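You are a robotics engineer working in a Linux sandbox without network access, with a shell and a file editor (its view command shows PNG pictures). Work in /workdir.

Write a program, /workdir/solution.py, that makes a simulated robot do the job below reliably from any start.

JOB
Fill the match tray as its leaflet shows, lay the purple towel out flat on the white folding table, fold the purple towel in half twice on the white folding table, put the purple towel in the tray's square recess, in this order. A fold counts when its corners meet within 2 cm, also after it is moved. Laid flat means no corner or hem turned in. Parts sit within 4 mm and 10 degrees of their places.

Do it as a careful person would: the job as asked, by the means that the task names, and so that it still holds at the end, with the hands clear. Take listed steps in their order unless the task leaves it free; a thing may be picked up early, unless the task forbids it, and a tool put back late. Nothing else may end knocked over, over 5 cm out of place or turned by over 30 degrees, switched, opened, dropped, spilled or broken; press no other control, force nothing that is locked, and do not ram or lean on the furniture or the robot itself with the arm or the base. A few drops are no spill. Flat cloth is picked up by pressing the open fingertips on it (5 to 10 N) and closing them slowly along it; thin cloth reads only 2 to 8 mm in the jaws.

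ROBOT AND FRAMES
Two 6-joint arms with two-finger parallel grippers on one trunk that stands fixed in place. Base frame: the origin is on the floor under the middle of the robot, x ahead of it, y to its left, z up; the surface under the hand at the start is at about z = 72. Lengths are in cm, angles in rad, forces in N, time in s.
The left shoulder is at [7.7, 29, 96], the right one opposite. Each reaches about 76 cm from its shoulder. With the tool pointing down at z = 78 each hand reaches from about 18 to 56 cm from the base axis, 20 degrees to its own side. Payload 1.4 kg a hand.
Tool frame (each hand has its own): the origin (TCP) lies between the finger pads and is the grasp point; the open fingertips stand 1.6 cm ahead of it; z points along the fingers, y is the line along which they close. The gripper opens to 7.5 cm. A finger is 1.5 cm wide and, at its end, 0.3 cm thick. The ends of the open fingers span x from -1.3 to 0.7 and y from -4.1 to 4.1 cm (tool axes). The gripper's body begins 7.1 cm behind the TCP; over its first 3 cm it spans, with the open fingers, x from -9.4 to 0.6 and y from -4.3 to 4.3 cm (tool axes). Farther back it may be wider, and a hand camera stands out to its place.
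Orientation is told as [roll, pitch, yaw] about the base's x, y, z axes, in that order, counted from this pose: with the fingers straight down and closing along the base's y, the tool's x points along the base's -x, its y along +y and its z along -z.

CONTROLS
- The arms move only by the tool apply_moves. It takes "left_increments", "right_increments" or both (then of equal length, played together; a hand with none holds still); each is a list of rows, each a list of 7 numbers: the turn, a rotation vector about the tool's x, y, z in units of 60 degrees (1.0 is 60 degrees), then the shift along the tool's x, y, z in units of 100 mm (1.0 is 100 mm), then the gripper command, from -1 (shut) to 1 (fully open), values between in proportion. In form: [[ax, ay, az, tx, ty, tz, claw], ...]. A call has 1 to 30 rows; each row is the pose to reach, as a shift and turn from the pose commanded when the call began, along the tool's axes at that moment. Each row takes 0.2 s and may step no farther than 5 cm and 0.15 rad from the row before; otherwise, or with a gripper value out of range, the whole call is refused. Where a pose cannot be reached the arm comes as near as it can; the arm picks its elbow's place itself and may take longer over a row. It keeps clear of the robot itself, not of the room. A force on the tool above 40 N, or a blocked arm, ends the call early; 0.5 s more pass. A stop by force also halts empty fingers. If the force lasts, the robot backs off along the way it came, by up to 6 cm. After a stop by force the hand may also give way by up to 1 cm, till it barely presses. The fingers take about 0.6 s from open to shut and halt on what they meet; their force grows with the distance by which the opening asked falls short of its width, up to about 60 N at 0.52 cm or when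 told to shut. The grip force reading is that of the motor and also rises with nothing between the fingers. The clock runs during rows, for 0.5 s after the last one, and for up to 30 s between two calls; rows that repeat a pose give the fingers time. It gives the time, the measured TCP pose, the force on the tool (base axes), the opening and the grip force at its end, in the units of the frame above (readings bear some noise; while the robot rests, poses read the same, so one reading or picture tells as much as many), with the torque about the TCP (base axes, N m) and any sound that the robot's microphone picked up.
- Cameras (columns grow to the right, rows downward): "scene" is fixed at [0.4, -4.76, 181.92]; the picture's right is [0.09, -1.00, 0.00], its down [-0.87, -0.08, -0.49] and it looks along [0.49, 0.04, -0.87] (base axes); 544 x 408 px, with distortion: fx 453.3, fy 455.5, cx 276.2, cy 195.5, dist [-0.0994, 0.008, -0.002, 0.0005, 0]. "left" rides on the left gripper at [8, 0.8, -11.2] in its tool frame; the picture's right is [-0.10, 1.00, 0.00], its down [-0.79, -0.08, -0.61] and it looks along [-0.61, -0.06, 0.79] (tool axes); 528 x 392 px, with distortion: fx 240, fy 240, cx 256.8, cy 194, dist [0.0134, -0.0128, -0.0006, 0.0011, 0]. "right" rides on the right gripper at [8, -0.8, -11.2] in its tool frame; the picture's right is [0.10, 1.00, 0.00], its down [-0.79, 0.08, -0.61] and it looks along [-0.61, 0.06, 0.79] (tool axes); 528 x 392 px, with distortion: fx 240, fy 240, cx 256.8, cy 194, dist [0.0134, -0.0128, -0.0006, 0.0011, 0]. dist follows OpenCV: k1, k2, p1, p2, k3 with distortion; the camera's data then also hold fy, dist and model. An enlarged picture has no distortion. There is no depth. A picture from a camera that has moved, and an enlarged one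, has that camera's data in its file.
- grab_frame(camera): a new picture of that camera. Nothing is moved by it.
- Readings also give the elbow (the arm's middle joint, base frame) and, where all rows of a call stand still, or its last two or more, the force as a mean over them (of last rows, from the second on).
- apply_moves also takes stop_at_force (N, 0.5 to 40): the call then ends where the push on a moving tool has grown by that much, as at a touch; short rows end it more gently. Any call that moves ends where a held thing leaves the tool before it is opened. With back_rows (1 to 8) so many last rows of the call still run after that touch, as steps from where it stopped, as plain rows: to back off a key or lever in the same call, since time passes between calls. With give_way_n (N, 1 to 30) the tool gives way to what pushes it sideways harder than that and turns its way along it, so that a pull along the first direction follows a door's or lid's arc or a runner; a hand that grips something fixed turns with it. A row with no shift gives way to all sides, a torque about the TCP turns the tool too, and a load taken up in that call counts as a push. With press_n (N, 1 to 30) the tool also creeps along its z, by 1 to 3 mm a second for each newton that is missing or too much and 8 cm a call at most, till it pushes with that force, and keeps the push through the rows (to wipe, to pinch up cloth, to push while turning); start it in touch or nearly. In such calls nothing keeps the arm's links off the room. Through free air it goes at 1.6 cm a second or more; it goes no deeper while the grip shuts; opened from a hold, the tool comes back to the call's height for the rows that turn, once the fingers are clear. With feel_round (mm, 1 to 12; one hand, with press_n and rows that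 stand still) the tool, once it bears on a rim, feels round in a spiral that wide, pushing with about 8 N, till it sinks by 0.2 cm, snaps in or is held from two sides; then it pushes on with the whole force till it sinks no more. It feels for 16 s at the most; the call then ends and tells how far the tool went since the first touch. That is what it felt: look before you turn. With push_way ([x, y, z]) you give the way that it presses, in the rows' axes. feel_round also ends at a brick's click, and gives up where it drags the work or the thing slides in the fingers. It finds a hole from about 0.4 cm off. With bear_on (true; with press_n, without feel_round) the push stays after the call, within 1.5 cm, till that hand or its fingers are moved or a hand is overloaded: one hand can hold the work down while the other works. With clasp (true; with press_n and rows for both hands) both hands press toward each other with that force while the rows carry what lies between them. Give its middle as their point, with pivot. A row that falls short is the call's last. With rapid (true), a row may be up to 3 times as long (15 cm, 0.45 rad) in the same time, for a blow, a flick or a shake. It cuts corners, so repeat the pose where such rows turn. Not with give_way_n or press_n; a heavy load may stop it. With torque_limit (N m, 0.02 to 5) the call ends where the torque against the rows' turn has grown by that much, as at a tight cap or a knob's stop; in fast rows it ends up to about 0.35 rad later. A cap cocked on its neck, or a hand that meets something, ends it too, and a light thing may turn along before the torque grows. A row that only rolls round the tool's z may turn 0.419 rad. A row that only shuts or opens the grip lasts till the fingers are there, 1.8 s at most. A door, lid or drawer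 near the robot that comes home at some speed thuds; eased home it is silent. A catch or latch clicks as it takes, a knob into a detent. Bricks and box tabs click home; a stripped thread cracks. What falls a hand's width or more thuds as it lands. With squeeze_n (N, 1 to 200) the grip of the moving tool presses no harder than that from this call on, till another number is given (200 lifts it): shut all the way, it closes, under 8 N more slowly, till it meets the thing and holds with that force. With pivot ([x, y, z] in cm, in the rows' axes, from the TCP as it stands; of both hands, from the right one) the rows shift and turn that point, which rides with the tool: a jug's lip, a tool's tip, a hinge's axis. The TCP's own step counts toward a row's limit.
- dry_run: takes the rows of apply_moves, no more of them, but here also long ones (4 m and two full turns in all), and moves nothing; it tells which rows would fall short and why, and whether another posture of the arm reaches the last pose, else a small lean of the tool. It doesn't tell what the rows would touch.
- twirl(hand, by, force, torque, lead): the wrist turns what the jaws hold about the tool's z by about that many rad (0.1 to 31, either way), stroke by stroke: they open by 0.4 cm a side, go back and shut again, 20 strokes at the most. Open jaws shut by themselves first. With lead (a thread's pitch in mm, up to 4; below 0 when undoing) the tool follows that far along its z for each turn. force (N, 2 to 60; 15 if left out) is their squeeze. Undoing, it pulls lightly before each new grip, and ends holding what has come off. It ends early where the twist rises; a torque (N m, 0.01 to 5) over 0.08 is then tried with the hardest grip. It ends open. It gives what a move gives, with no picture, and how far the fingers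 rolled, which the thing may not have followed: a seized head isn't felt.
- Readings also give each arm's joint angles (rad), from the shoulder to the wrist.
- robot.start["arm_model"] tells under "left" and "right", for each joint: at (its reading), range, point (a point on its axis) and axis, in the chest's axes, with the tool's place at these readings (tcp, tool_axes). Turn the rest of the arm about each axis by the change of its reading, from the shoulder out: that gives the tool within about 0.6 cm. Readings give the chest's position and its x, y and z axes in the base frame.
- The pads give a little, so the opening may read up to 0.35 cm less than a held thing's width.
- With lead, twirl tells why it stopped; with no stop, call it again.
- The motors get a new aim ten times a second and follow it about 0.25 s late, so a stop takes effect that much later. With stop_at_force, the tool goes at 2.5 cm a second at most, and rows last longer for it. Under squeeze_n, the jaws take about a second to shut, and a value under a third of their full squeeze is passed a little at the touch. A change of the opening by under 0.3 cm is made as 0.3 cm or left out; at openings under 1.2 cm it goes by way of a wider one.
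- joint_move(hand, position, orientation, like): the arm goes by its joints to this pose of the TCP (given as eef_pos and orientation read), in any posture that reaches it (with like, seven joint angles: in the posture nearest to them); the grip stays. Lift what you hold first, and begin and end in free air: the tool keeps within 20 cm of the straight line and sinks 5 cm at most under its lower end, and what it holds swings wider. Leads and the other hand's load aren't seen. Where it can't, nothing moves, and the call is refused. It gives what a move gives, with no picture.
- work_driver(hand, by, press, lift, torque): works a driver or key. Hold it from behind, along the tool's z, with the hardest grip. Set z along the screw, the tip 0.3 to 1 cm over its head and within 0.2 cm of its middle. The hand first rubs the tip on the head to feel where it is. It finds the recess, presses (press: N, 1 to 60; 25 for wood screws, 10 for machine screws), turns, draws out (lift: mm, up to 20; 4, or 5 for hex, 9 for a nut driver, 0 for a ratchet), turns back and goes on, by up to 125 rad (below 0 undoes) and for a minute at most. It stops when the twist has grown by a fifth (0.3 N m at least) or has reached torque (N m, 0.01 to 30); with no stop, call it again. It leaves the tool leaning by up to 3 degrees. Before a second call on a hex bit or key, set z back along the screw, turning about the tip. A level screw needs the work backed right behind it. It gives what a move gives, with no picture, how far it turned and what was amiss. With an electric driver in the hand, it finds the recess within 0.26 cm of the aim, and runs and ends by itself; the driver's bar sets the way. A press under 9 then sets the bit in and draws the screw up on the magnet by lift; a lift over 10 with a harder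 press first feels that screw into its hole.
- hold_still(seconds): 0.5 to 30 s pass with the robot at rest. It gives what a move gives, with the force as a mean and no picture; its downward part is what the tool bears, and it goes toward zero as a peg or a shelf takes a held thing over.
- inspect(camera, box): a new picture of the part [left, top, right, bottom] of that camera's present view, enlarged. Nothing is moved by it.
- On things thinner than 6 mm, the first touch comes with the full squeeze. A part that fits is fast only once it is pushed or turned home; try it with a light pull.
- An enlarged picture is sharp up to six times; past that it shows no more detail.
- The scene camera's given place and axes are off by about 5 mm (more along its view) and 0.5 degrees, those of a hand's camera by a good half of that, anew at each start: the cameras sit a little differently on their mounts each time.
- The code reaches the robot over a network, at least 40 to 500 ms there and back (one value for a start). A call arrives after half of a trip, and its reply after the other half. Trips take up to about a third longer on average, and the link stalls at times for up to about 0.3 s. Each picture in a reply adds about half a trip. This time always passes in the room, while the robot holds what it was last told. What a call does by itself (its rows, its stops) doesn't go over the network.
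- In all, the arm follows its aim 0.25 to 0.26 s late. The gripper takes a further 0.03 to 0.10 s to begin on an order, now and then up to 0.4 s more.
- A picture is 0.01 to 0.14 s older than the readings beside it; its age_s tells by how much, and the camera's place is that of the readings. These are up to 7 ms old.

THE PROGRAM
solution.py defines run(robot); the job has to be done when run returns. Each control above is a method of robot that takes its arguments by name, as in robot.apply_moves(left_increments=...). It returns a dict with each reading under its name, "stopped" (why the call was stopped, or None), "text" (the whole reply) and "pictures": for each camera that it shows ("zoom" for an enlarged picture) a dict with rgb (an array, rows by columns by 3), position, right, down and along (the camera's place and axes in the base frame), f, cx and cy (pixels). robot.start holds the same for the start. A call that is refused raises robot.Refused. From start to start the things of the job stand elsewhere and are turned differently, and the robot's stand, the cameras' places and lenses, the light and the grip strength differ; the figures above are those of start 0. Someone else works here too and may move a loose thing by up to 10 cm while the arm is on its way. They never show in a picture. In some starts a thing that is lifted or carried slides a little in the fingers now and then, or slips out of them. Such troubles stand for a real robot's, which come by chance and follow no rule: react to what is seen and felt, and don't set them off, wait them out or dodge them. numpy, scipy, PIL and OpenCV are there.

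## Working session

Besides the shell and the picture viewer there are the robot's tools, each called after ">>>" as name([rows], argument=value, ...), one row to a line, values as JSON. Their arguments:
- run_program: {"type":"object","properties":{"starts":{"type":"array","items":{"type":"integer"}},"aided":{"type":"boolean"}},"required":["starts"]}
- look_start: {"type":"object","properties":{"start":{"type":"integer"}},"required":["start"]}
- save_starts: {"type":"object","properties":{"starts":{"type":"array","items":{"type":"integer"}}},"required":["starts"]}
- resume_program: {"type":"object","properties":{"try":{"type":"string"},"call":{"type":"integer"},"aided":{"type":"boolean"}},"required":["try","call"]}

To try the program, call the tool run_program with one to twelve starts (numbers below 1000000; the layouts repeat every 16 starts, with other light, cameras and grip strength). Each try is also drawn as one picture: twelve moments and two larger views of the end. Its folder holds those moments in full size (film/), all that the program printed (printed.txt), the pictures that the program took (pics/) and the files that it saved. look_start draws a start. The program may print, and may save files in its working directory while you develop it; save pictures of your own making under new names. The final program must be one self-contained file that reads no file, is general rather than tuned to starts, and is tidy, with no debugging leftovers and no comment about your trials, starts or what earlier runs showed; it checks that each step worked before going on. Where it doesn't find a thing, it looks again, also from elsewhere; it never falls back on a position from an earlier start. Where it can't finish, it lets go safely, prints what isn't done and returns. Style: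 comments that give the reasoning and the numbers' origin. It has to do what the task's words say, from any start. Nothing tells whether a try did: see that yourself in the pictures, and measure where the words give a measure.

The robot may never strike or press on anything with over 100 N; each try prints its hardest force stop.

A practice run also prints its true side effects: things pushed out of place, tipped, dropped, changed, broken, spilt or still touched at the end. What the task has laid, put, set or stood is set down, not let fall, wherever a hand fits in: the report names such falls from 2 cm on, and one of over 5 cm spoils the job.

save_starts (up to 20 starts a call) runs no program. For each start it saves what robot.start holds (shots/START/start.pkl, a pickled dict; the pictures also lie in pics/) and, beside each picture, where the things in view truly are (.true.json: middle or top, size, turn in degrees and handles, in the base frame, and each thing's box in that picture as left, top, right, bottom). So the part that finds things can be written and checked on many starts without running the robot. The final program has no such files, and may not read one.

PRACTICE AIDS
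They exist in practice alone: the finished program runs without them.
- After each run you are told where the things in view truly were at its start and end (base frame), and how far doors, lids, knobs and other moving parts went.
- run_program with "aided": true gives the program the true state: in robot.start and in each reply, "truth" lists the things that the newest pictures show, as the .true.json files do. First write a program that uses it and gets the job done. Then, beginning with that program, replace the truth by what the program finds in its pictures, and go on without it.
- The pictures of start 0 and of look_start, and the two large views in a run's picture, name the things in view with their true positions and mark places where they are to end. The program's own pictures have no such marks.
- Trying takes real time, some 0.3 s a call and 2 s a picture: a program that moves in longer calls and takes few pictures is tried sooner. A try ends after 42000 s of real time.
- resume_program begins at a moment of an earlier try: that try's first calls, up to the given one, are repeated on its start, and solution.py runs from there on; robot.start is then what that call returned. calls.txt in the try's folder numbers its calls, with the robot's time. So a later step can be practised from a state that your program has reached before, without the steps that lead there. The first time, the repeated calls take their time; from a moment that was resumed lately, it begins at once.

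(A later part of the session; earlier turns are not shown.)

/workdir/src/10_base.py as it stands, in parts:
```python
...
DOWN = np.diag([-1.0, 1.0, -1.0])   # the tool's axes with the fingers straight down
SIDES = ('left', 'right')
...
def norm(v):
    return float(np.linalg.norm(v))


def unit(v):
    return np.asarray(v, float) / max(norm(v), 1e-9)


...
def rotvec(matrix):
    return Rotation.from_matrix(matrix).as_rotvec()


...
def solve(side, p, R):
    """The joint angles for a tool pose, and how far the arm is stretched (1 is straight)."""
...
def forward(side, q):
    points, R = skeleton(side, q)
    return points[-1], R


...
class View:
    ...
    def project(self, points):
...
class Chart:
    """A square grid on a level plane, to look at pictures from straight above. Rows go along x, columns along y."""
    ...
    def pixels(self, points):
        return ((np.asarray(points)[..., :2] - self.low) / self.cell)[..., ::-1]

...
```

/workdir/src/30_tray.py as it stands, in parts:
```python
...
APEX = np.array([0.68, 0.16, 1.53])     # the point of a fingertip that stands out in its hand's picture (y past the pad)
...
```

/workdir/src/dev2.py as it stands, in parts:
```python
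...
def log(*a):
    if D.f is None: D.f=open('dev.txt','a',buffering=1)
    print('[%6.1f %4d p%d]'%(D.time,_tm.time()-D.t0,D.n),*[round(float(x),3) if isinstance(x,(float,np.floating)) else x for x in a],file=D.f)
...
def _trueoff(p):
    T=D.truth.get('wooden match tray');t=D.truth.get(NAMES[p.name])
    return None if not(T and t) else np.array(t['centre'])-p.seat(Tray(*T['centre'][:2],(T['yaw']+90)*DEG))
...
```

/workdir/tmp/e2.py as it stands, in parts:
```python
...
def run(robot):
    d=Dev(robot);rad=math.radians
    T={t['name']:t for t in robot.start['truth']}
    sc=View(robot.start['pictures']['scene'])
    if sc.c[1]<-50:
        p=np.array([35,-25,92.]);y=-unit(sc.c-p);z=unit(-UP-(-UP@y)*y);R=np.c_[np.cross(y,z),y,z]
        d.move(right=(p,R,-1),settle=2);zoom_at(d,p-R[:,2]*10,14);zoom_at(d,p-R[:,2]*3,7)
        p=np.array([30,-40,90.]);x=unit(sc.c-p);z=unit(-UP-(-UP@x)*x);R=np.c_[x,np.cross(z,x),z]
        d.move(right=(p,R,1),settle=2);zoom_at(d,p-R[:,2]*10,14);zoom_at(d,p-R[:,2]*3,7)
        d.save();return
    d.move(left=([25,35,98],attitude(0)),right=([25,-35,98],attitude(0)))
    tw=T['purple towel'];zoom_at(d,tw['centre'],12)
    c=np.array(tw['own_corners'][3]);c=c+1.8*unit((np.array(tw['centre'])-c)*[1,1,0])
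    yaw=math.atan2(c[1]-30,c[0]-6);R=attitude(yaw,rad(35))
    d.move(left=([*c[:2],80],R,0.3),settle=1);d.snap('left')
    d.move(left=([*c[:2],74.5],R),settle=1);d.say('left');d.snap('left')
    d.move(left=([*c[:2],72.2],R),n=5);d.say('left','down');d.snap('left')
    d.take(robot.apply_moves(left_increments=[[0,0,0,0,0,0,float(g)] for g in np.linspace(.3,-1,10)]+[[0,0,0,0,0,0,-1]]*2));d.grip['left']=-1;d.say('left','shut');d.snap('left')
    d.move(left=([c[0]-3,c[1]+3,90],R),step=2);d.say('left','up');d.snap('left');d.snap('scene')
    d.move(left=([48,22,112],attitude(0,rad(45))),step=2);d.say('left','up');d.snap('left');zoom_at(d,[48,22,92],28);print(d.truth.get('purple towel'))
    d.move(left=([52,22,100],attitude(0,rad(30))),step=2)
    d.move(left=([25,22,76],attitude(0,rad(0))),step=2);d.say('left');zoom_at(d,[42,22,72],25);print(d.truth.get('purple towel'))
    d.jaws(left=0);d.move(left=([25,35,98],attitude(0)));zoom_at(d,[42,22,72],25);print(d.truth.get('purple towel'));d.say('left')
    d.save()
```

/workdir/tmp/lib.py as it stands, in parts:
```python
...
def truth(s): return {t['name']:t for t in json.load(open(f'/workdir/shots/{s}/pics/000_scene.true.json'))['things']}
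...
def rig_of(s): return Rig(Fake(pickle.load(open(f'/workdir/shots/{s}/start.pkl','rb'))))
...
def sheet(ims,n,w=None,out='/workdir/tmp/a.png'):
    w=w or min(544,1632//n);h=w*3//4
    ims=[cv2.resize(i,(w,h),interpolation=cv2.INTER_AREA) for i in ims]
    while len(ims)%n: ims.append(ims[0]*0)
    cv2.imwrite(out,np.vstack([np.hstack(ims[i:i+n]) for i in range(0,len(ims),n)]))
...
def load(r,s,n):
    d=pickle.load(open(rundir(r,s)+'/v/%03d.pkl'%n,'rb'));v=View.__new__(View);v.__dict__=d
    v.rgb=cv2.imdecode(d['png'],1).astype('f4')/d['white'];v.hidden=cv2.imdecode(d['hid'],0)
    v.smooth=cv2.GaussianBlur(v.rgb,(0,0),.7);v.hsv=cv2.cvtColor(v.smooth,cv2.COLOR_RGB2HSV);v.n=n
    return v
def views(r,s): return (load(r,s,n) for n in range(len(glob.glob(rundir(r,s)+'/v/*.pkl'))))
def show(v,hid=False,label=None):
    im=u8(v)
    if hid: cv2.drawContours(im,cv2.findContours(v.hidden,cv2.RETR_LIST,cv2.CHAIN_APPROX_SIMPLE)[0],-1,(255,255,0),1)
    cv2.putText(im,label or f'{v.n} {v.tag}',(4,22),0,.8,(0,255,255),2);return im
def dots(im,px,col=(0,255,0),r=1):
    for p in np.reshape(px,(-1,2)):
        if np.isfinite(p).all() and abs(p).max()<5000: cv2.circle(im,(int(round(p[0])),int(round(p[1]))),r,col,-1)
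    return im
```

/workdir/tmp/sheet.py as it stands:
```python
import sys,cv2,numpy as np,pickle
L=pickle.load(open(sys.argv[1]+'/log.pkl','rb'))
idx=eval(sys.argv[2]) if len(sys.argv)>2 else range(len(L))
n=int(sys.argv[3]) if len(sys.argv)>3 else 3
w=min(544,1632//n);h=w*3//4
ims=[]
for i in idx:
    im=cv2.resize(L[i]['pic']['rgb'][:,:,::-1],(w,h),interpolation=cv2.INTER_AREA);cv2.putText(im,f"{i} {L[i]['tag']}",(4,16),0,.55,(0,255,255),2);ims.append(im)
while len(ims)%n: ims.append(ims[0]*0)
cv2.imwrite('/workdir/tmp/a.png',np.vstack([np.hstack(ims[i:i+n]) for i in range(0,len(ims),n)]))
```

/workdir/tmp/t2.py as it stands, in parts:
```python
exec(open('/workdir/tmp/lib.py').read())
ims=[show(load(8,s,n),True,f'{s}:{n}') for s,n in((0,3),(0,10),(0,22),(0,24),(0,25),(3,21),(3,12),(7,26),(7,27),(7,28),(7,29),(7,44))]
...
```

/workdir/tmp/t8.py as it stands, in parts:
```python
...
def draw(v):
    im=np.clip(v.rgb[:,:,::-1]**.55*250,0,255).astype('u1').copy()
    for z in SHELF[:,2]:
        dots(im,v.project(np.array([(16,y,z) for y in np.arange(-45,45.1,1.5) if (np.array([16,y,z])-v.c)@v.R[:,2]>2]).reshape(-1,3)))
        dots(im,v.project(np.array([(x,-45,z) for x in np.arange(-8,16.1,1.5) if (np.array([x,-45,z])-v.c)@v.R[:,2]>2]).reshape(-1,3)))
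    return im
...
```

View /workdir/runs/005_start4/film.png

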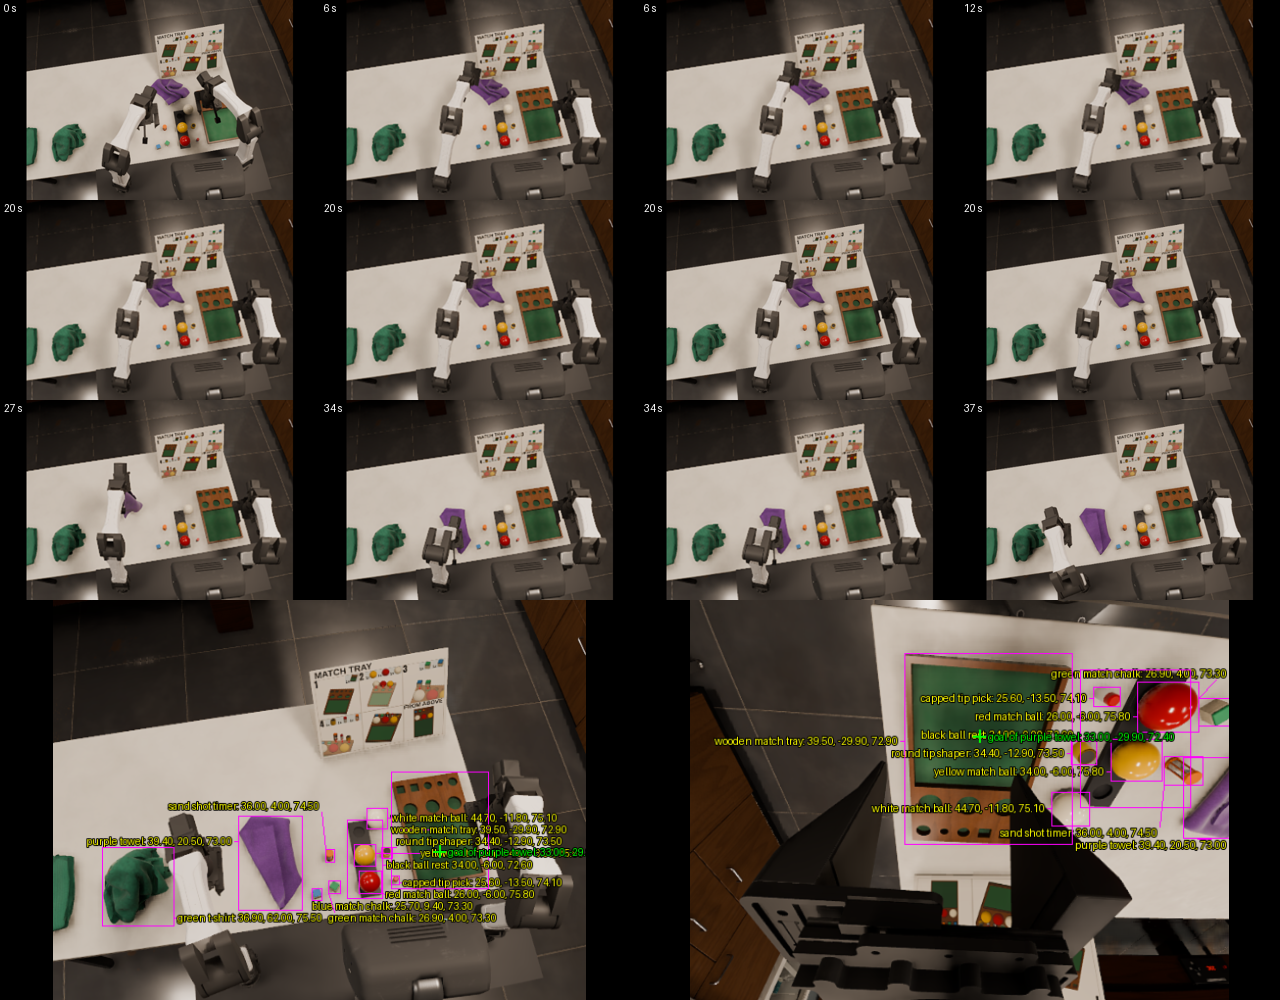

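```bash
cd /workdir; python3 - <<'E'
import pickle
L=pickle.load(open('runs/005_start4/log.pkl','rb'))
print([(i,l['tag']) for i,l in enumerate(L)])
E
python3 tmp/sheet.py runs/005_start4 "range(len(L))" 4
```

```text
[(0, ''), (1, ''), (2, ''), (3, ''), (4, ''), (5, ''), (6, ''), (7, ''), (8, ''), (9, ''), (10, '')]
```

View /workdir/tmp/a.png

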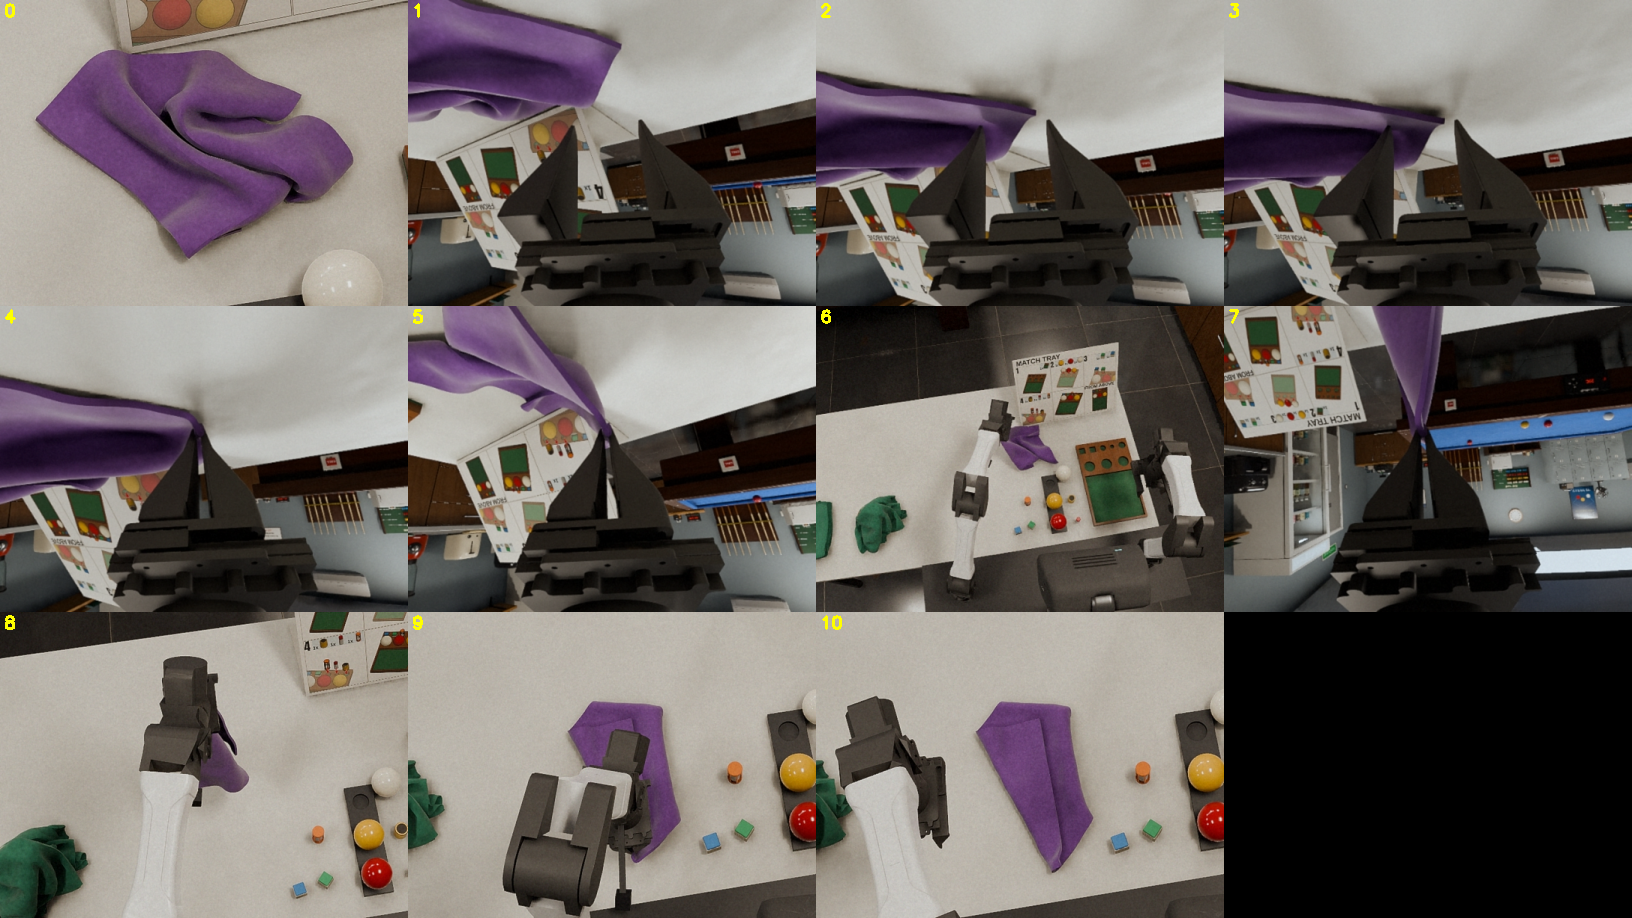

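```bash
cd /workdir; cat > tmp/q.py <<'E'
exec(open('/workdir/tmp/lib.py').read())
ims=[]
for s in range(16):
    T=truth(s);t=T['purple towel'];rig=rig_of(s);v=rig.scene
    c=np.array(t['centre']);oc=np.array(t['own_corners'])
    ch=Chart(c-18,c+18,0.09);im=ch.draw(v,v.rgb,73.0)
    im=np.clip(im[:,:,::-1]*260,0,255).astype('u1').copy()
    for i,p in enumerate(ch.pixels(oc)): cv2.circle(im,tuple(int(k) for k in p),4,(0,255,255) if oc[i,2]<73 else (0,0,255),-1)
    im=im[::-1,::-1].copy()
    for i,p in enumerate(ch.pixels(oc)): cv2.putText(im,str(i+1),(int(400-p[0])+6,int(400-p[1])),0,.6,(0,255,0),2)
    cv2.putText(im,str(s),(4,22),0,.8,(0,0,255),2);ims.append(im[:400,:400])
    tr=T['wooden match tray'];r=T['black ball rest'];sh=[x for n,x in T.items() if 'shirt' in n]
    print(s,'c1',oc[0],'c4',oc[3],'d %.1f'%norm(oc[0]-oc[3]),'tray',tr['centre'][:2],tr['yaw'],'rest',r['centre'][:2],'shirt',[np.array(x['corners'])[:,1].min() for x in sh],'table',T['white folding table']['top'][:2])
cv2.imwrite('tmp/a.png',np.vstack([np.hstack(ims[i:i+4]) for i in range(0,16,4)]))
E
python3 tmp/q.py
```

```text
0 c1 [52.9 -2.4 72.4] c4 [62.6  9.3 72.8] d 15.2 tray [39.5, -29.9] -90.0 rest [34.0, -6.0] shirt [] table [54.0, 30.0]
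1 c1 [51.2 -2.5 72.5] c4 [64.9  8.4 72.6] d 17.5 tray [39.5, -34.9] -90.0 rest [37.0, -11.7] shirt [] table [54.0, 25.0]
2 c1 [52.4 30.  72.3] c4 [50.9 47.8 72.4] d 17.9 tray [59.7, 3.2] -45.0 rest [38.9, 16.3] shirt [] table [27.6, 55.9]
3 c1 [48.2  9.1 72.3] c4 [60.2 23.8 72.8] d 19.0 tray [34.5, -19.9] -90.0 rest [29.0, 4.0] shirt [] table [49.0, 40.0]
4 c1 [51.8 -5.5 72.4] c4 [63.9  9.1 72.7] d 19.0 tray [39.5, -29.9] -90.0 rest [34.0, -6.0] shirt [] table [54.0, 30.0]
5 c1 [48.2 -7.6 72.4] c4 [57.6  4.3 72.8] d 15.2 tray [34.5, -34.9] -90.0 rest [29.0, -11.0] shirt [] table [49.0, 25.0]
6 c1 [53.3 -4.  72.3] c4 [65.3 10.8 72.8] d 19.1 tray [39.5, -29.9] -90.0 rest [34.0, -6.0] shirt [] table [54.0, 30.0]
7 c1 [48.4 -4.5 72.3] c4 [58.3 10.3 72.8] d 17.8 tray [34.5, -34.9] -90.0 rest [27.3, -11.8] shirt [] table [49.0, 25.0]
8 c1 [47.9 -7.4 72.4] c4 [57.6  4.3 72.8] d 15.2 tray [34.5, -34.9] -90.0 rest [29.0, -11.0] shirt [] table [49.0, 25.0]
9 c1 [52.9 -2.4 72.4] c4 [62.6  9.3 72.8] d 15.2 tray [39.5, -29.9] -90.0 rest [32.0, -3.4] shirt [] table [54.0, 30.0]
10 c1 [52.2  2.7 72.4] c4 [64.5 16.2 72.7] d 18.3 tray [39.5, -29.9] -90.0 rest [32.1, -6.6] shirt [] table [54.0, 30.0]
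11 c1 [48.3 11.2 72.4] c4 [58.1 24.6 72.8] d 16.6 tray [34.5, -19.9] -90.0 rest [28.1, 3.0] shirt [] table [49.0, 40.0]
12 c1 [ 47.9 -12.4  72.4] c4 [57.6 -0.7 72.8] d 15.2 tray [34.5, -39.9] -90.0 rest [27.7, -15.5] shirt [] table [49.0, 20.0]
13 c1 [52.6 -4.9 72.4] c4 [64.7  9.1 72.5] d 18.5 tray [39.5, -29.9] -90.0 rest [34.0, -6.0] shirt [] table [54.0, 30.0]
14 c1 [53.7 -4.  72.3] c4 [65.7 10.  72.8] d 18.4 tray [39.5, -29.9] -90.0 rest [33.8, -6.4] shirt [] table [54.0, 30.0]
15 c1 [52.9 -7.4 72.4] c4 [62.6  4.3 72.8] d 15.2 tray [39.5, -34.9] -90.0 rest [36.1, -12.9] shirt [] table [54.0, 25.0]
```

View /workdir/tmp/a.png

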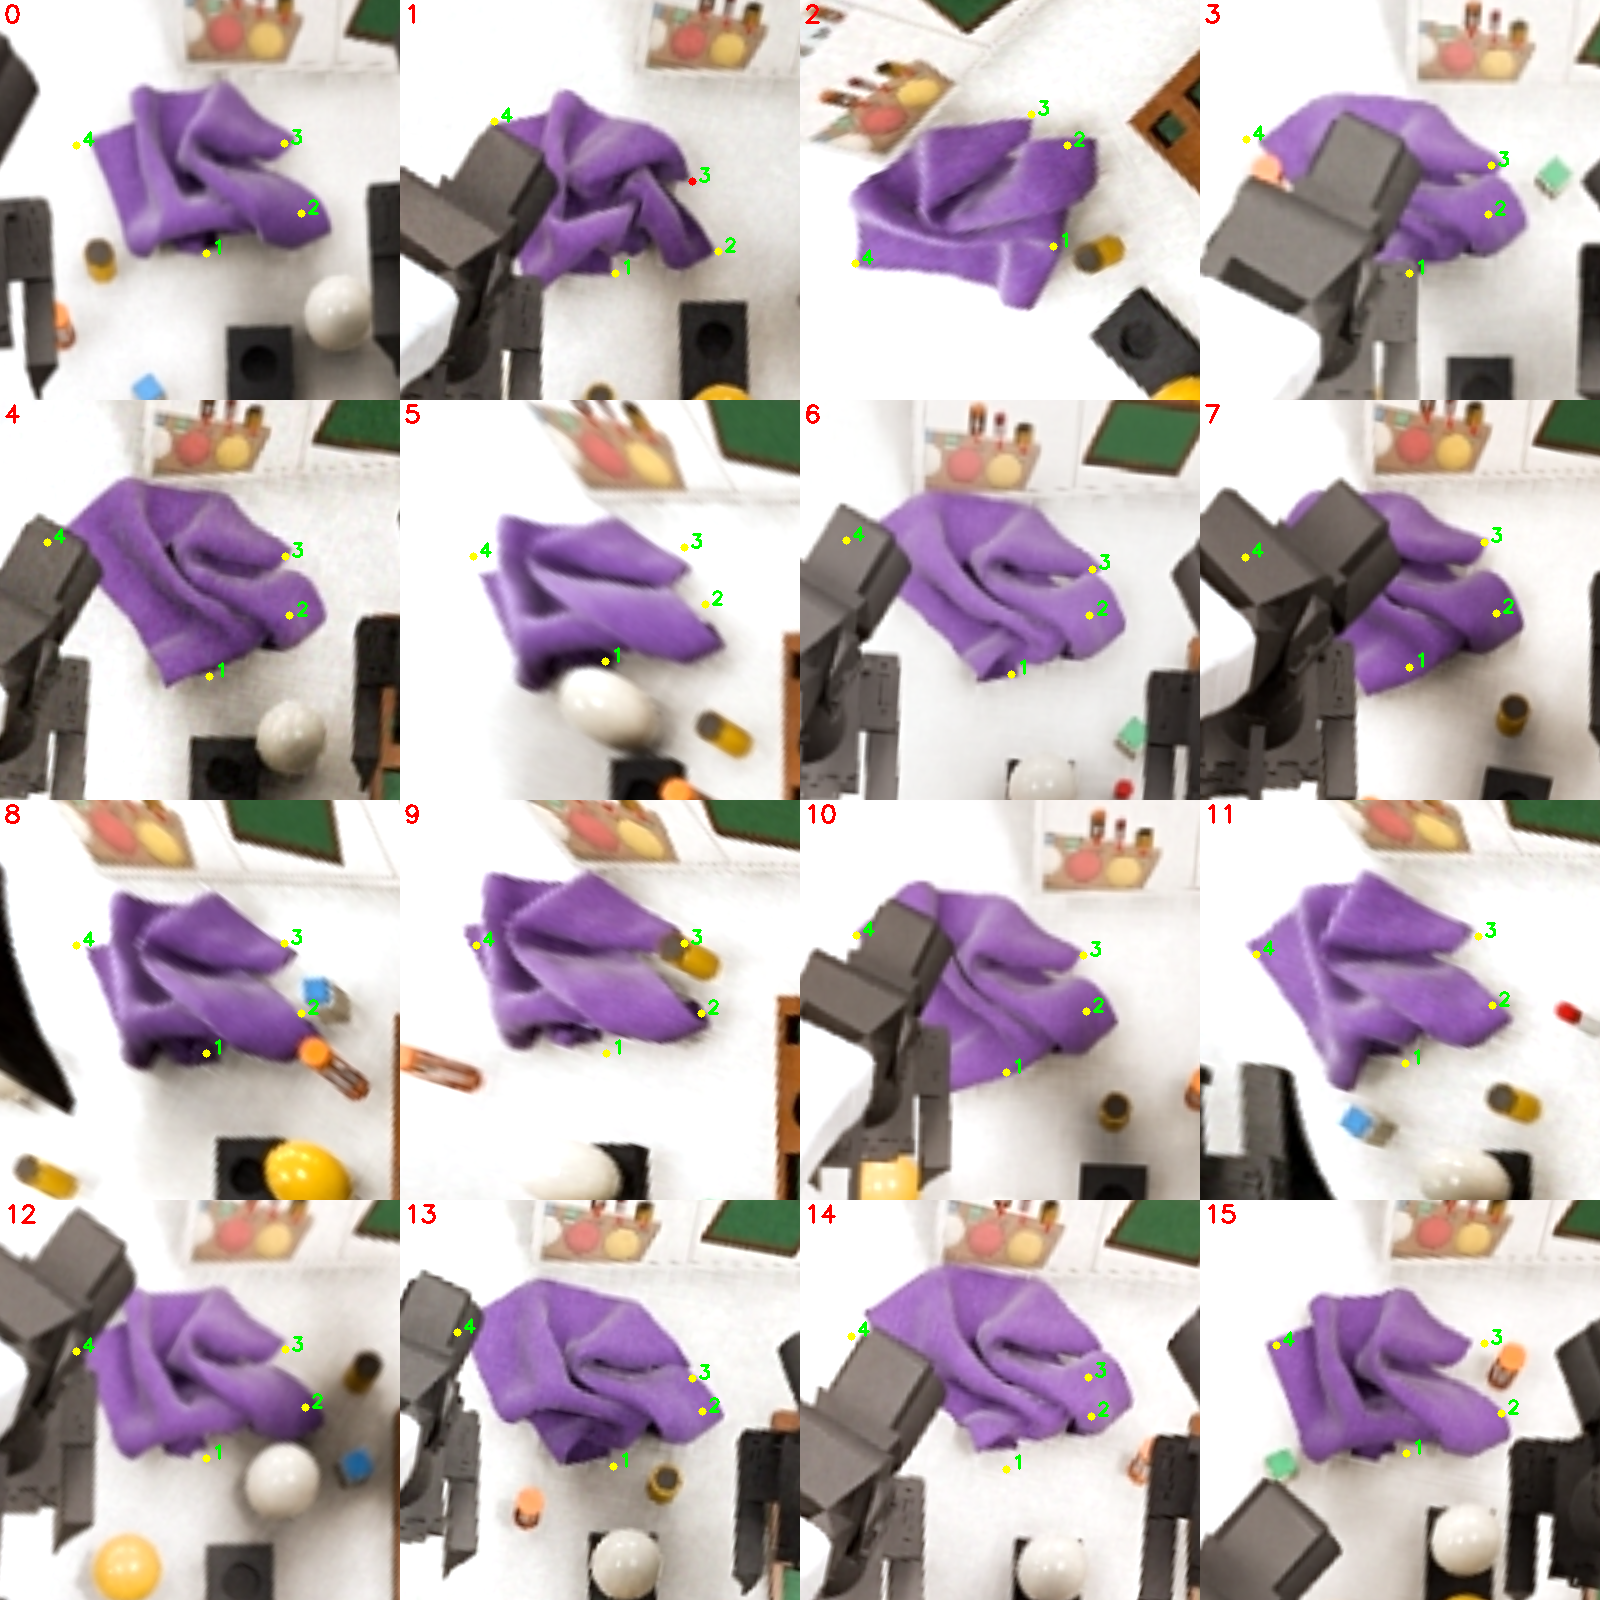

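```bash
cd /workdir; ls runs/006_start4; cat tmp/e4.py | head -60; sed -n 1,46p src/dev.py
```

```text
calls.txt
film
film.png
log.pkl
pics
printed.txt
solution.py

def run(robot):
    rig=Rig(robot)
    try:
        tray=calibrate(rig)
        T=D.truth['wooden match tray']; log('truth tray',T['centre'],T['yaw'])
        left,right=rig.arms.values()
        area=np.array([tray.point(u,v,TABLE) for u in(-22,28) for v in(10,50)])
        rig.park(left,right,clear=area)
        D.tag='scene';rig.look();rig.look(None,area,2.0)
        for u in (-8,12):
            D.tag='survey'
            t=tray.point(u,27,TABLE)
            for tilt in (10,20,30,40):
                p,R=vantage(right,t,heading(t-SHOULDER['right']),tilt*DEG,36)
                if right.slack(p,R)>.1: 
                    rig.move({right:right.swing(p,R)}); rig.look(right); log('survey',p,right.pose[0]-p); break
        for name,tn in NAMES.items():
            if tn not in D.truth: continue
            c=np.array(D.truth[tn]['centre']); D.tag=name
            for arm in right,left:
                yaw=heading(c-SHOULDER[arm.side]) if c[0]>28 else (100*DEG if arm is right else -100*DEG)
                for tilt in (15,25,32):
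                    R=attitude(yaw,tilt*DEG);p=c-R[:,2]*8
                    if arm.slack(p,R)>.1 and (p+R@arm.eye)[0]>19: break
                else: continue
                rig.park(left if arm is right else right)
                rig.move({arm:rig.over(arm,p,R)}); log(name,arm.side,tilt,'err',arm.pose[0]-p,rotvec(arm.pose[1]@R.T)/DEG)
                rig.look(arm,[c],6.0)
                break
    except Exception:
        log(_tb.format_exc()); print('error')
import pickle, time, sys
class Dev:
    """development rig: logs everything"""
    def __init__(s, robot):
        s.robot=robot; s.r=robot.start; s.log=[]; s.grip={'left':1.0,'right':1.0}; s.t0=time.time()
    def take(s,r):
        if 'left_eef_pos' in r: s.r=r
        return r
    def pose(s,h):
        return np.array(s.r[h+'_eef_pos'],float), Rotation.from_euler('xyz',s.r[h+'_orientation']).as_matrix()@DOWN
    def rows(s,h,p,R,g,n):
        p0,R0=s.pose(h); d=R0.T@(np.array(p,float)-p0); w=rotvec(R0.T@R)
        out=[]
        for i in range(1,n+1):
            t=i/n; t=0.5*t+0.5*t*t*(3-2*t)
            out.append([*(w*t/(math.pi/3)),*(d*t/10),g])
        return [[float(x) for x in r] for r in out]
    def move(s,step=3.5,n=None,settle=0,**kw):
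        tg={h:kw.pop(h) for h in SIDES if h in kw}
        N=1
        for h,t in tg.items():
            p0,R0=s.pose(h)
            N=max(N,math.ceil(np.linalg.norm(np.array(t[0])-p0)/step),math.ceil(np.linalg.norm(rotvec(R0.T@t[1]))/0.11))
            if len(t)>2: s.grip[h]=t[2]
        N=min(30,max(N,n or 1))
        a={h+'_increments':s.rows(h,t[0],t[1],s.grip[h],N) for h,t in tg.items()}
        r=s.take(s.robot.apply_moves(**a,**kw))
        if r['stopped']: print('stopped:',r['stopped'])
        for i in range(settle): r=s.move(**{h:t[:2] for h,t in tg.items()})
        return r
    def jaws(s,n=3,**kw):
        a={}
        for h in SIDES:
            if h in kw: s.grip[h]=kw.pop(h); a[h+'_increments']=[[0,0,0,0,0,0,s.grip[h]]]*n
        return s.take(s.robot.apply_moves(**a,**kw))
    def snap(s,cam,box=None,tag=''):
        r=s.robot.inspect(camera=cam,box=[int(b) for b in box]) if box is not None else s.robot.grab_frame(camera=cam)
        p=r['pictures']['zoom' if box is not None else cam]
        s.log.append(dict(cam=cam,tag=tag,pic=p,read={k:v for k,v in s.r.items() if k not in('pictures','text','truth')},truth=r.get('truth')))
        s.truth={t['name']:t for t in r.get('truth') or []}
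        return View(p)
    def save(s):
        pickle.dump(s.log,open('log.pkl','wb'))
    def say(s,h,tag=''):
        r=s.r; print(f"{tag} t={r['time']} real={time.time()-s.t0:.0f} {h} p={r[h+'_eef_pos']} o={r[h+'_orientation']} F={r[h+'_ft_force']} gap={r[h+'_finger_gap']} gf={r[h+'_gripper_force']}")
np.set_printoptions(precision=2,suppress=True,linewidth=160)
```

```bash
cd /workdir; cat tmp/e3.py | head -50; python3 - <<'E'
import pickle
L=pickle.load(open('runs/006_start4/log.pkl','rb'))
print(type(L),len(L)); print(L[3] if not isinstance(L,dict) else L.keys())
E
```

```text
def run(robot):
    rng=np.random.default_rng(1);rad=math.radians
    cmd={};log=[];t0=time.time()
    def rec(r,tag):
        log.append(dict(tag=tag,cmd={h:(c[0].copy(),c[1].copy()) for h,c in cmd.items()},r={k:v for k,v in r.items() if k not in('pictures','truth')}));return r
    def eul(R): return [float(x) for x in Rotation.from_matrix(R@DOWN).as_euler('xyz')]
    def go(tag,n,tg,hold=0,g=0.0,**kw):
        a={}
        for h,(p,R) in tg.items():
            p0,R0=cmd[h];d=R0.T@(p-p0);w=rotvec(R0.T@R)
            a[h+'_increments']=[[float(x) for x in [*(w*min(1,i/n)/(math.pi/3)),*(d*min(1,i/n)/10),g]] for i in range(1,n+1+hold)]
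            cmd[h]=(p.copy(),R.copy())
        return rec(robot.apply_moves(**a,**kw),tag)
    home={'left':(np.array([35,30,88.]),attitude(0)),'right':(np.array([50,-28,86.]),attitude(0,rad(18)))}
    for h,(p,R) in home.items():
        r=robot.joint_move(hand=h,position=[float(x) for x in p],orientation=eul(R));cmd[h]=(p,R);rec(r,'jm')
    q0={h:joints(h,*home[h])[0] for h in SIDES};q={h:q0[h].copy() for h in SIDES}
    for i in range(48):
        amp=(.06,.02,.008)[i%3]
        for h in SIDES: q[h]=q0[h]+rng.uniform(-1,1,6)*amp if i%3==0 else q[h]+rng.uniform(-1,1,6)*amp
        go('rnd',(4,2,1)[i%3],{h:forward(h,q[h]) for h in SIDES},hold=(i//3)%2*2)
    p,R=np.array([35,30,76.]),attitude(0)
    def probe():
        go('up',4,{'left':(cmd['left'][0]+[0,0,5],cmd['left'][1])})
        qq=joints('left',*cmd['left'])[0]
        for s in(1,-1,1): go('probe',4,{'left':forward('left',qq+s*.04)})
        rec(robot.joint_move(hand='left',position=[35,30,79.],orientation=[0,0,0]),'jm');cmd['left']=(np.array([35,30,79.]),R);go('above',3,{'left':(p,R)})
    go('above',6,{'left':(p,R)})
    for z in (75,74,73.5,73,72.5,72,71.5,71,72,73,74,75): go('plain',2,{'left':(np.array([35,30,z]),R)},hold=2)
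    go('saf',10,{'left':(np.array([35,30,71.]),R)},stop_at_force=4);probe()
    go('press',8,{'left':(p,R)},press_n=7);go('press',8,{'left':(p,R)},press_n=7);probe()
    pickle.dump(log,open('log.pkl','wb'))
<class 'list'> 78
{'tag': 'rnd', 'cmd': {'left': (array([34.89237644, 29.16790103, 87.43855395]), array([[-0.99769458, -0.01014936, -0.06710078],
       [-0.00768731,  0.99929129, -0.03684869],
       [ 0.06742722, -0.03624791, -0.99706552]])), 'right': (array([ 51.15117082, -26.09979357,  86.69821786]), array([[-9.28005090e-01, -1.66114640e-02,  3.72197008e-01],
       [-6.05121003e-04,  9.99071415e-01,  4.30806350e-02],
       [-3.72567024e-01,  3.97538243e-02, -9.27153410e-01]]))}, 'r': {'stopped': None, 'text': "time: 5.1\nleft_eef_pos: [34.77, 29.37, 87.43]\nleft_orientation: [-0.03, 0.059, 0.003]\nleft_ft_force: [-2.2, 0.3, -0.3]\nleft_wrist_torque: [0.04, -0.05, 0.03]\nleft_finger_gap: 3.8\nleft_gripper_force: 0.0\nleft_joint angles: [0.003, 0.36, 0.0, 1.841, 1.002, 1.539, 0.007]\nleft_elbow: [17.32, 29.99, 120.69]\nright_eef_pos: [51.09, -26.07, 86.56]\nright_orientation: [0.033, -0.372, 0.012]\nright_ft_force: [0.2, 0.3, -0.4]\nright_wrist_torque: [0.01, -0.01, -0.01]\nright_finger_gap: 3.8\nright_gripper_force: 0.1\nright_joint angles: [0.077, 0.581, 0.0, 1.532, 0.654, 1.56, 0.059]\nright_elbow: [22.4, -28.7, 118.11]\nleft joints allow a turn about the tool's z of: [2.094, -2.094]\nright joints allow a turn about the tool's z of: [1.92, -2.094]\nchest position: [-0.0, 0.0, 96.01]\nchest axes: [[1.0, 0.0, 0.0], [0.0, 1.0, 0.0], [0.0, 0.0, 1.0]]", 'time': 5.1, 'left_eef_pos': [34.77, 29.37, 87.43], 'left_orientation': [-0.03, 0.059, 0.003], 'left_ft_force': [-2.2, 0.3, -0.3], 'left_wrist_torque': [0.04, -0.05, 0.03], 'left_finger_gap': 3.8, 'left_gripper_force':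 0.0, 'left_joint angles': [0.003, 0.36, 0.0, 1.841, 1.002, 1.539, 0.007], 'left_elbow': [17.32, 29.99, 120.69], 'right_eef_pos': [51.09, -26.07, 86.56], 'right_orientation': [0.033, -0.372, 0.012], 'right_ft_force': [0.2, 0.3, -0.4], 'right_wrist_torque': [0.01, -0.01, -0.01], 'right_finger_gap': 3.8, 'right_gripper_force': 0.1, 'right_joint angles': [0.077, 0.581, 0.0, 1.532, 0.654, 1.56, 0.059], 'right_elbow': [22.4, -28.7, 118.11], "left joints allow a turn about the tool's z of": [2.094, -2.094], "right joints allow a turn about the tool's z of": [1.92, -2.094], 'chest position': [-0.0, 0.0, 96.01], 'chest axes': [[1.0, 0.0, 0.0], [0.0, 1.0, 0.0], [0.0, 0.0, 1.0]]}}
```

```bash
cd /workdir; cat > tmp/q.py <<'E'
exec(open('/workdir/tmp/lib.py').read())
def jac(side,q):
    p,R=forward(side,q);J=[]
    for j in range(6):
        d=np.zeros(6);d[j]=1e-5;p2,R2=forward(side,q+d);J.append(np.r_[(p2-p)/100,rotvec(R2@R.T)]/1e-5)
    return np.array(J).T
for st in 4,5:
    L=pickle.load(open(f'runs/006_start{st}/log.pkl','rb'));X=[];Y=[]
    for l in L:
        r=l['r']
        for h in SIDES:
            if l['tag'] not in('rnd','plain') or (l['tag']=='plain' and h=='right'): continue
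            R=Rotation.from_euler('xyz',r[h+'_orientation']).as_matrix()@DOWN
            q=solve(h,np.array(r[h+'_eef_pos']),R)[0];qc=solve(h,*l['cmd'][h])[0]
            F=np.r_[r.get(h+'_mean force',r[h+'_ft_force']),r[h+'_wrist_torque']]
            tau=-jac(h,q).T@F
            if l['tag']=='plain': print(l['cmd'][h][0][2],r[h+'_eef_pos'],F,(qc-q)*1000,tau)
            else: X.append(qc-q);Y.append(tau)
    X=np.array(X);Y=np.array(Y)
    print([np.polyfit(X[:,j],Y[:,j],1).round(2) for j in range(6)],[np.corrcoef(X[:,j],Y[:,j])[0,1].round(2) for j in range(6)])
E
python3 tmp/q.py
```

```text
75 [35.35, 30.23, 75.45] [0.41 0.12 1.03 0.02 0.   0.  ] [-4.88 11.43  7.88 -9.3  -4.99 -0.88] [-0.03  0.37  0.31  0.06 -0.04 -0.01]
74 [35.41, 30.23, 74.46] [ 0.4   0.07  0.75  0.01 -0.01 -0.02] [ -4.87  10.75  10.09 -10.84  -4.99  -0.87] [ 0.    0.3   0.28  0.08 -0.02 -0.02]
73.5 [35.38, 30.24, 73.95] [ 0.25 -0.05  0.88  0.04  0.03  0.02] [-5.17 11.5   8.21 -9.7  -4.99 -1.17] [-0.    0.27  0.18 -0.01 -0.03  0.02]
73 [35.34, 30.23, 73.55] [-0.31  0.34  4.91  0.1   0.03  0.03] [ -4.88  15.08   7.28 -13.36  -4.99  -0.88] [-0.13  1.24  0.41 -0.31 -0.16  0.01]
72.5 [35.33, 30.24, 73.54] [-0.51  0.74  7.33  0.15  0.01  0.05] [ -5.18  30.65   7.38 -29.02  -4.99  -1.18] [-0.27  1.88  0.62 -0.44 -0.28  0.01]
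72 [35.33, 30.24, 73.52] [-1.07  0.73 11.25  0.01  0.05  0.04] [ -5.18  45.86   7.54 -44.4   -4.99  -1.18] [-0.26  2.79  0.79 -0.78 -0.14  0.  ]
71.5 [35.33, 30.24, 73.5] [-1.84  0.28 15.41  0.03  0.03  0.1 ] [ -5.18  61.26   7.32 -59.57  -4.99  -1.18] [-0.19  3.77  0.96 -1.12 -0.09  0.08]
71 [35.33, 30.23, 73.49] [-2.45  0.5  20.03  0.    0.07  0.06] [ -4.88  74.25  11.41 -80.66  -5.    -0.88] [-0.21  4.85  1.18 -1.52 -0.1   0.03]
72 [35.34, 30.23, 73.52] [-0.24 -0.3  13.42  0.04  0.06  0.08] [ -4.88  42.74  12.7  -50.43  -5.    -0.88] [ 0.01  3.56  1.39 -0.69 -0.    0.09]
73 [35.34, 30.23, 73.55] [ 0.83 -0.11  6.26  0.05  0.    0.07] [ -4.88  12.2   11.95 -19.15  -5.    -0.88] [-0.04  1.9   1.09 -0.07 -0.04  0.07]
74 [35.26, 30.22, 73.61] [ 0.87 -0.04 -0.78  0.    0.03 -0.03] [ -4.46 -16.83   9.3    9.53  -5.    -1.46] [ 0.04 -0.05  0.26  0.21  0.01 -0.03]
75 [35.19, 30.2, 74.54] [ 1.14  0.08 -0.86  0.02 -0.01 -0.01] [ -3.87 -16.97   4.99  13.99  -5.    -0.87] [-0.01  0.02  0.4   0.32 -0.03 -0.01]
[array([11.39, -0.03]), array([ 1.53, -0.04]), array([26.3 ,  0.02]), array([-3.76,  0.  ]), array([-1.26, -0.01]), array([ 1.02, -0.01])] [np.float64(0.31), np.float64(0.1), np.float64(0.58), np.float64(-0.11), np.float64(-0.12), np.float64(0.19)]
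75 [35.23, 30.19, 75.45] [0.13 0.28 0.59 0.08 0.01 0.  ] [ -1.84  12.31   5.49 -10.83  -9.02   3.16] [-0.08  0.18  0.12 -0.   -0.13 -0.01]
74 [35.26, 30.18, 74.45] [-0.07 -0.03  0.55  0.03 -0.04  0.  ] [ -1.54  12.04   6.21 -11.29  -9.02   3.46] [ 0.01  0.17  0.08 -0.   -0.03  0.  ]
73.5 [35.28, 30.2, 73.93] [0.14 0.34 0.91 0.01 0.04 0.02] [ -2.14  11.19   6.76 -10.97  -9.02   2.86] [-0.12  0.24  0.13 -0.04 -0.07  0.  ]
73 [35.24, 30.2, 73.59] [ 0.26 -0.04  3.19 -0.02  0.01  0.04] [ -2.14  15.86   7.17 -18.05  -9.01   2.86] [-0.03  0.92  0.47 -0.08  0.02  0.04]
72.5 [35.24, 30.19, 73.56] [-0.46  0.65  6.52 -0.12 -0.03  0.04] [ -1.85  30.57   7.7  -33.3   -9.02   3.15] [-0.23  1.7   0.58 -0.36  0.    0.01]
72 [35.27, 30.2, 73.52] [-1.26  0.45 10.19 -0.19 -0.09  0.03] [ -2.14  44.44   9.29 -48.75  -9.01   2.86] [-0.16  2.59  0.72 -0.65  0.1   0.01]
71.5 [35.27, 30.19, 73.48] [-1.56  0.64 15.03 -0.27 -0.13 -0.02] [ -1.59  57.79  11.33 -66.13  -9.     1.41] [-0.17  3.88  1.18 -0.9   0.14 -0.05]
71 [35.26, 30.2, 73.44] [-2.32  0.98 18.05 -0.32 -0.17  0.  ] [ -1.76  72.27  11.35 -81.63  -9.     0.24] [-0.29  4.57  1.22 -1.17  0.13 -0.05]
72 [35.28, 30.2, 73.51] [-1.03  0.35 11.64 -0.22 -0.1   0.02] [ -1.76  41.73  13.23 -52.96  -9.     0.24] [-0.12  3.04  0.99 -0.65  0.14  0.  ]
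73 [35.29, 30.22, 73.59] [-0.02  0.38  6.98 -0.13 -0.05  0.  ] [ -3.34  12.48  13.09 -23.56  -7.    -1.34] [-0.11  1.95  0.85 -0.26  0.06 -0.02]
74 [35.2, 30.19, 73.67] [ 0.99  0.53  0.2   0.01 -0.04  0.03] [ -2.45 -14.98   8.84   6.14  -7.    -0.45] [-0.18  0.32  0.5   0.27 -0.1   0.01]
75 [35.12, 30.2, 74.44] [ 0.94  0.23 -0.74  0.03 -0.01  0.01] [ -2.75 -22.62   8.12  10.51  -7.    -0.75] [-0.08  0.01  0.33  0.27 -0.07  0.  ]
[array([14.92,  0.01]), array([ 0.37, -0.03]), array([28.67,  0.04]), array([0.92, 0.03]), array([ 2.94, -0.  ]), array([ 1.48, -0.  ])] [np.float64(0.39), np.float64(0.02), np.float64(0.6), np.float64(0.03), np.float64(0.29), np.float64(0.27)]
```

```bash
cd /workdir
cat > tmp/q.py <<'E'
exec(open('/workdir/tmp/lib.py').read())
ims=[]
for s in 0,3,7,9:
  for v0 in views(8,s):
    if v0.tag!='fingertips':
        if v0.n>20: break
        continue
    a=v0.arms[v0.cam];view=copy.copy(v0);view.c,view.R=a['eye'],a['eye_axes']
    apexes=[APEX*[1,sign,1]+[0,sign*a['gap']/2,0] for sign in(-1,1)]
    value=view.hsv[...,2];grid=np.stack(np.meshgrid(*map(np.arange,view.size)),-1);out=[];im=show(v0,label=f'{s} {v0.n}')
    for apex in apexes:
        expected,scale=view.project(apex),view.scale(apex)
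        ahead=unit(view.project(apex+[0.05,0,0.1])-expected)
        near=np.linalg.norm(grid-expected,axis=-1)<1.4*scale
        dark,bright=np.percentile(value[near],[4,60])
        finger=(near&(value<(dark+bright)/2)).astype(np.uint8)
        contour=max(cv2.findContours(finger,cv2.RETR_EXTERNAL,cv2.CHAIN_APPROX_NONE)[0],key=cv2.contourArea)[:,0].astype(float)
        reach=contour@ahead;tip=contour[reach>reach.max()-0.06*scale].mean(0)
        around=np.linalg.norm(grid-tip,axis=-1)<0.5*scale
        out+=[np.round([dark,bright,*(tip-expected)/scale,finger[around].mean()],2),ahead]
        dots(im,expected,(0,0,255),3);dots(im,tip,(0,255,0),3)
    print(s,v0.n,*out);ims.append(im)
sheet(ims[:30],6)
E
python3 tmp/q.py
```

```text
0 3 [ 0.19  0.89 -0.08  0.05  0.3 ] [ 0.09 -1.  ] [ 0.17  0.88 -0.29  0.03  0.28] [-0.19 -0.98]
0 4 [ 0.23  0.95 -0.08  0.05  0.3 ] [ 0.09 -1.  ] [ 0.21  0.94 -0.29  0.03  0.28] [-0.19 -0.98]
0 5 [ 0.24  0.98 -0.08  0.05  0.3 ] [ 0.09 -1.  ] [ 0.23  0.98 -0.29  0.03  0.27] [-0.19 -0.98]
0 6 [ 0.18  0.94 -0.08  0.05  0.3 ] [ 0.09 -1.  ] [ 0.17  0.94 -0.29  0.03  0.27] [-0.19 -0.98]
0 10 [ 0.14  1.01  0.04 -0.35  0.3 ] [ 0.19 -0.98] [ 0.12  0.89  0.17 -0.34  0.3 ] [-0.08 -1.  ]
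0 11 [ 0.16  0.94  0.04 -0.35  0.3 ] [ 0.19 -0.98] [ 0.13  0.89  0.17 -0.34  0.3 ] [-0.08 -1.  ]
0 12 [ 0.11  0.8   0.04 -0.35  0.3 ] [ 0.19 -0.98] [ 0.11  0.86 -1.15 -0.77  0.19] [-0.08 -1.  ]
0 13 [ 0.12  0.97  0.04 -0.35  0.3 ] [ 0.19 -0.98] [ 0.13  0.84  0.17 -0.34  0.3 ] [-0.08 -1.  ]
3 3 [ 0.27  1.05  0.11 -0.03  0.3 ] [ 0.09 -1.  ] [ 0.26  0.94 -0.17 -0.04  0.27] [-0.19 -0.98]
3 4 [ 0.25  0.94  0.11 -0.03  0.3 ] [ 0.09 -1.  ] [ 0.25  0.86 -0.17 -0.04  0.27] [-0.19 -0.98]
3 5 [ 0.28  0.94  0.11 -0.04  0.29] [ 0.09 -1.  ] [ 0.27  0.9  -0.17 -0.04  0.27] [-0.19 -0.98]
3 6 [ 0.28  0.92  0.11 -0.04  0.29] [ 0.09 -1.  ] [ 0.27  0.92 -0.17 -0.04  0.27] [-0.19 -0.98]
3 10 [ 0.17  1.03  0.37 -0.09  0.27] [ 0.19 -0.98] [ 0.15  0.95  0.09 -0.09  0.29] [-0.08 -1.  ]
3 11 [ 0.17  1.04  0.37 -0.09  0.27] [ 0.19 -0.98] [ 0.13  0.8   0.09 -0.09  0.29] [-0.08 -1.  ]
3 12 [ 0.08  1.07  0.37 -0.09  0.27] [ 0.19 -0.98] [ 0.13  1.   -0.63 -0.06  0.12] [-0.08 -1.  ]
7 3 [ 0.16  0.93  0.06 -0.05  0.29] [ 0.08 -1.  ] [ 0.16  0.87 -0.2   0.01  0.27] [-0.19 -0.98]
7 4 [ 0.21  0.99  0.06 -0.05  0.3 ] [ 0.08 -1.  ] [ 0.21  0.96 -0.2   0.01  0.27] [-0.19 -0.98]
7 5 [ 0.21  0.94  0.06 -0.05  0.3 ] [ 0.08 -1.  ] [ 0.2   0.9  -0.2   0.01  0.27] [-0.19 -0.98]
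7 6 [ 0.23  1.02  0.06 -0.05  0.3 ] [ 0.08 -1.  ] [ 0.23  0.98 -0.2   0.01  0.27] [-0.19 -0.98]
7 12 [ 0.16  1.09 -0.01 -0.1   0.28] [ 0.19 -0.98] [ 0.13  0.95 -0.03 -0.09  0.3 ] [-0.09 -1.  ]
7 13 [ 0.07  0.96 -0.01 -0.1   0.29] [ 0.19 -0.98] [ 0.12  0.92 -0.03 -0.09  0.32] [-0.09 -1.  ]
7 14 [ 0.04  1.01 -0.01 -0.1   0.28] [ 0.19 -0.98] [ 0.11  1.   -0.03 -0.09  0.3 ] [-0.09 -1.  ]
7 15 [ 0.15  1.08 -0.01 -0.1   0.29] [ 0.19 -0.98] [ 0.14  0.9  -0.03 -0.09  0.3 ] [-0.09 -1.  ]
9 3 [ 0.21  1.   -0.11  0.18  0.32] [ 0.09 -1.  ] [ 0.21  0.93 -0.16  0.11  0.27] [-0.19 -0.98]
9 4 [ 0.22  0.95 -0.11  0.18  0.3 ] [ 0.09 -1.  ] [ 0.2   0.92 -0.16  0.11  0.27] [-0.19 -0.98]
9 5 [ 0.22  1.01 -0.11  0.18  0.3 ] [ 0.09 -1.  ] [ 0.22  1.02 -0.16  0.11  0.28] [-0.19 -0.98]
9 6 [ 0.23  0.95 -0.11  0.19  0.3 ] [ 0.09 -1.  ] [ 0.21  0.89 -0.16  0.11  0.27] [-0.19 -0.98]
9 10 [ 0.06  1.    0.15 -0.03  0.28] [ 0.19 -0.98] [ 0.09  0.98 -0.04 -0.01  0.3 ] [-0.08 -1.  ]
9 11 [ 0.08  0.96  0.15 -0.03  0.28] [ 0.19 -0.98] [ 0.15  0.68 -0.03 -0.01  0.3 ] [-0.08 -1.  ]
9 12 [ 0.11  0.28  0.14 -0.04  0.21] [ 0.19 -0.98] [ 0.04  0.42 -0.05 -0.03  0.3 ] [-0.08 -1.  ]
9 13 [ 0.08  0.54  0.15 -0.04  0.28] [ 0.19 -0.98] [ 0.03  0.27  0.23 -1.37  0.32] [-0.08 -1.  ]
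```

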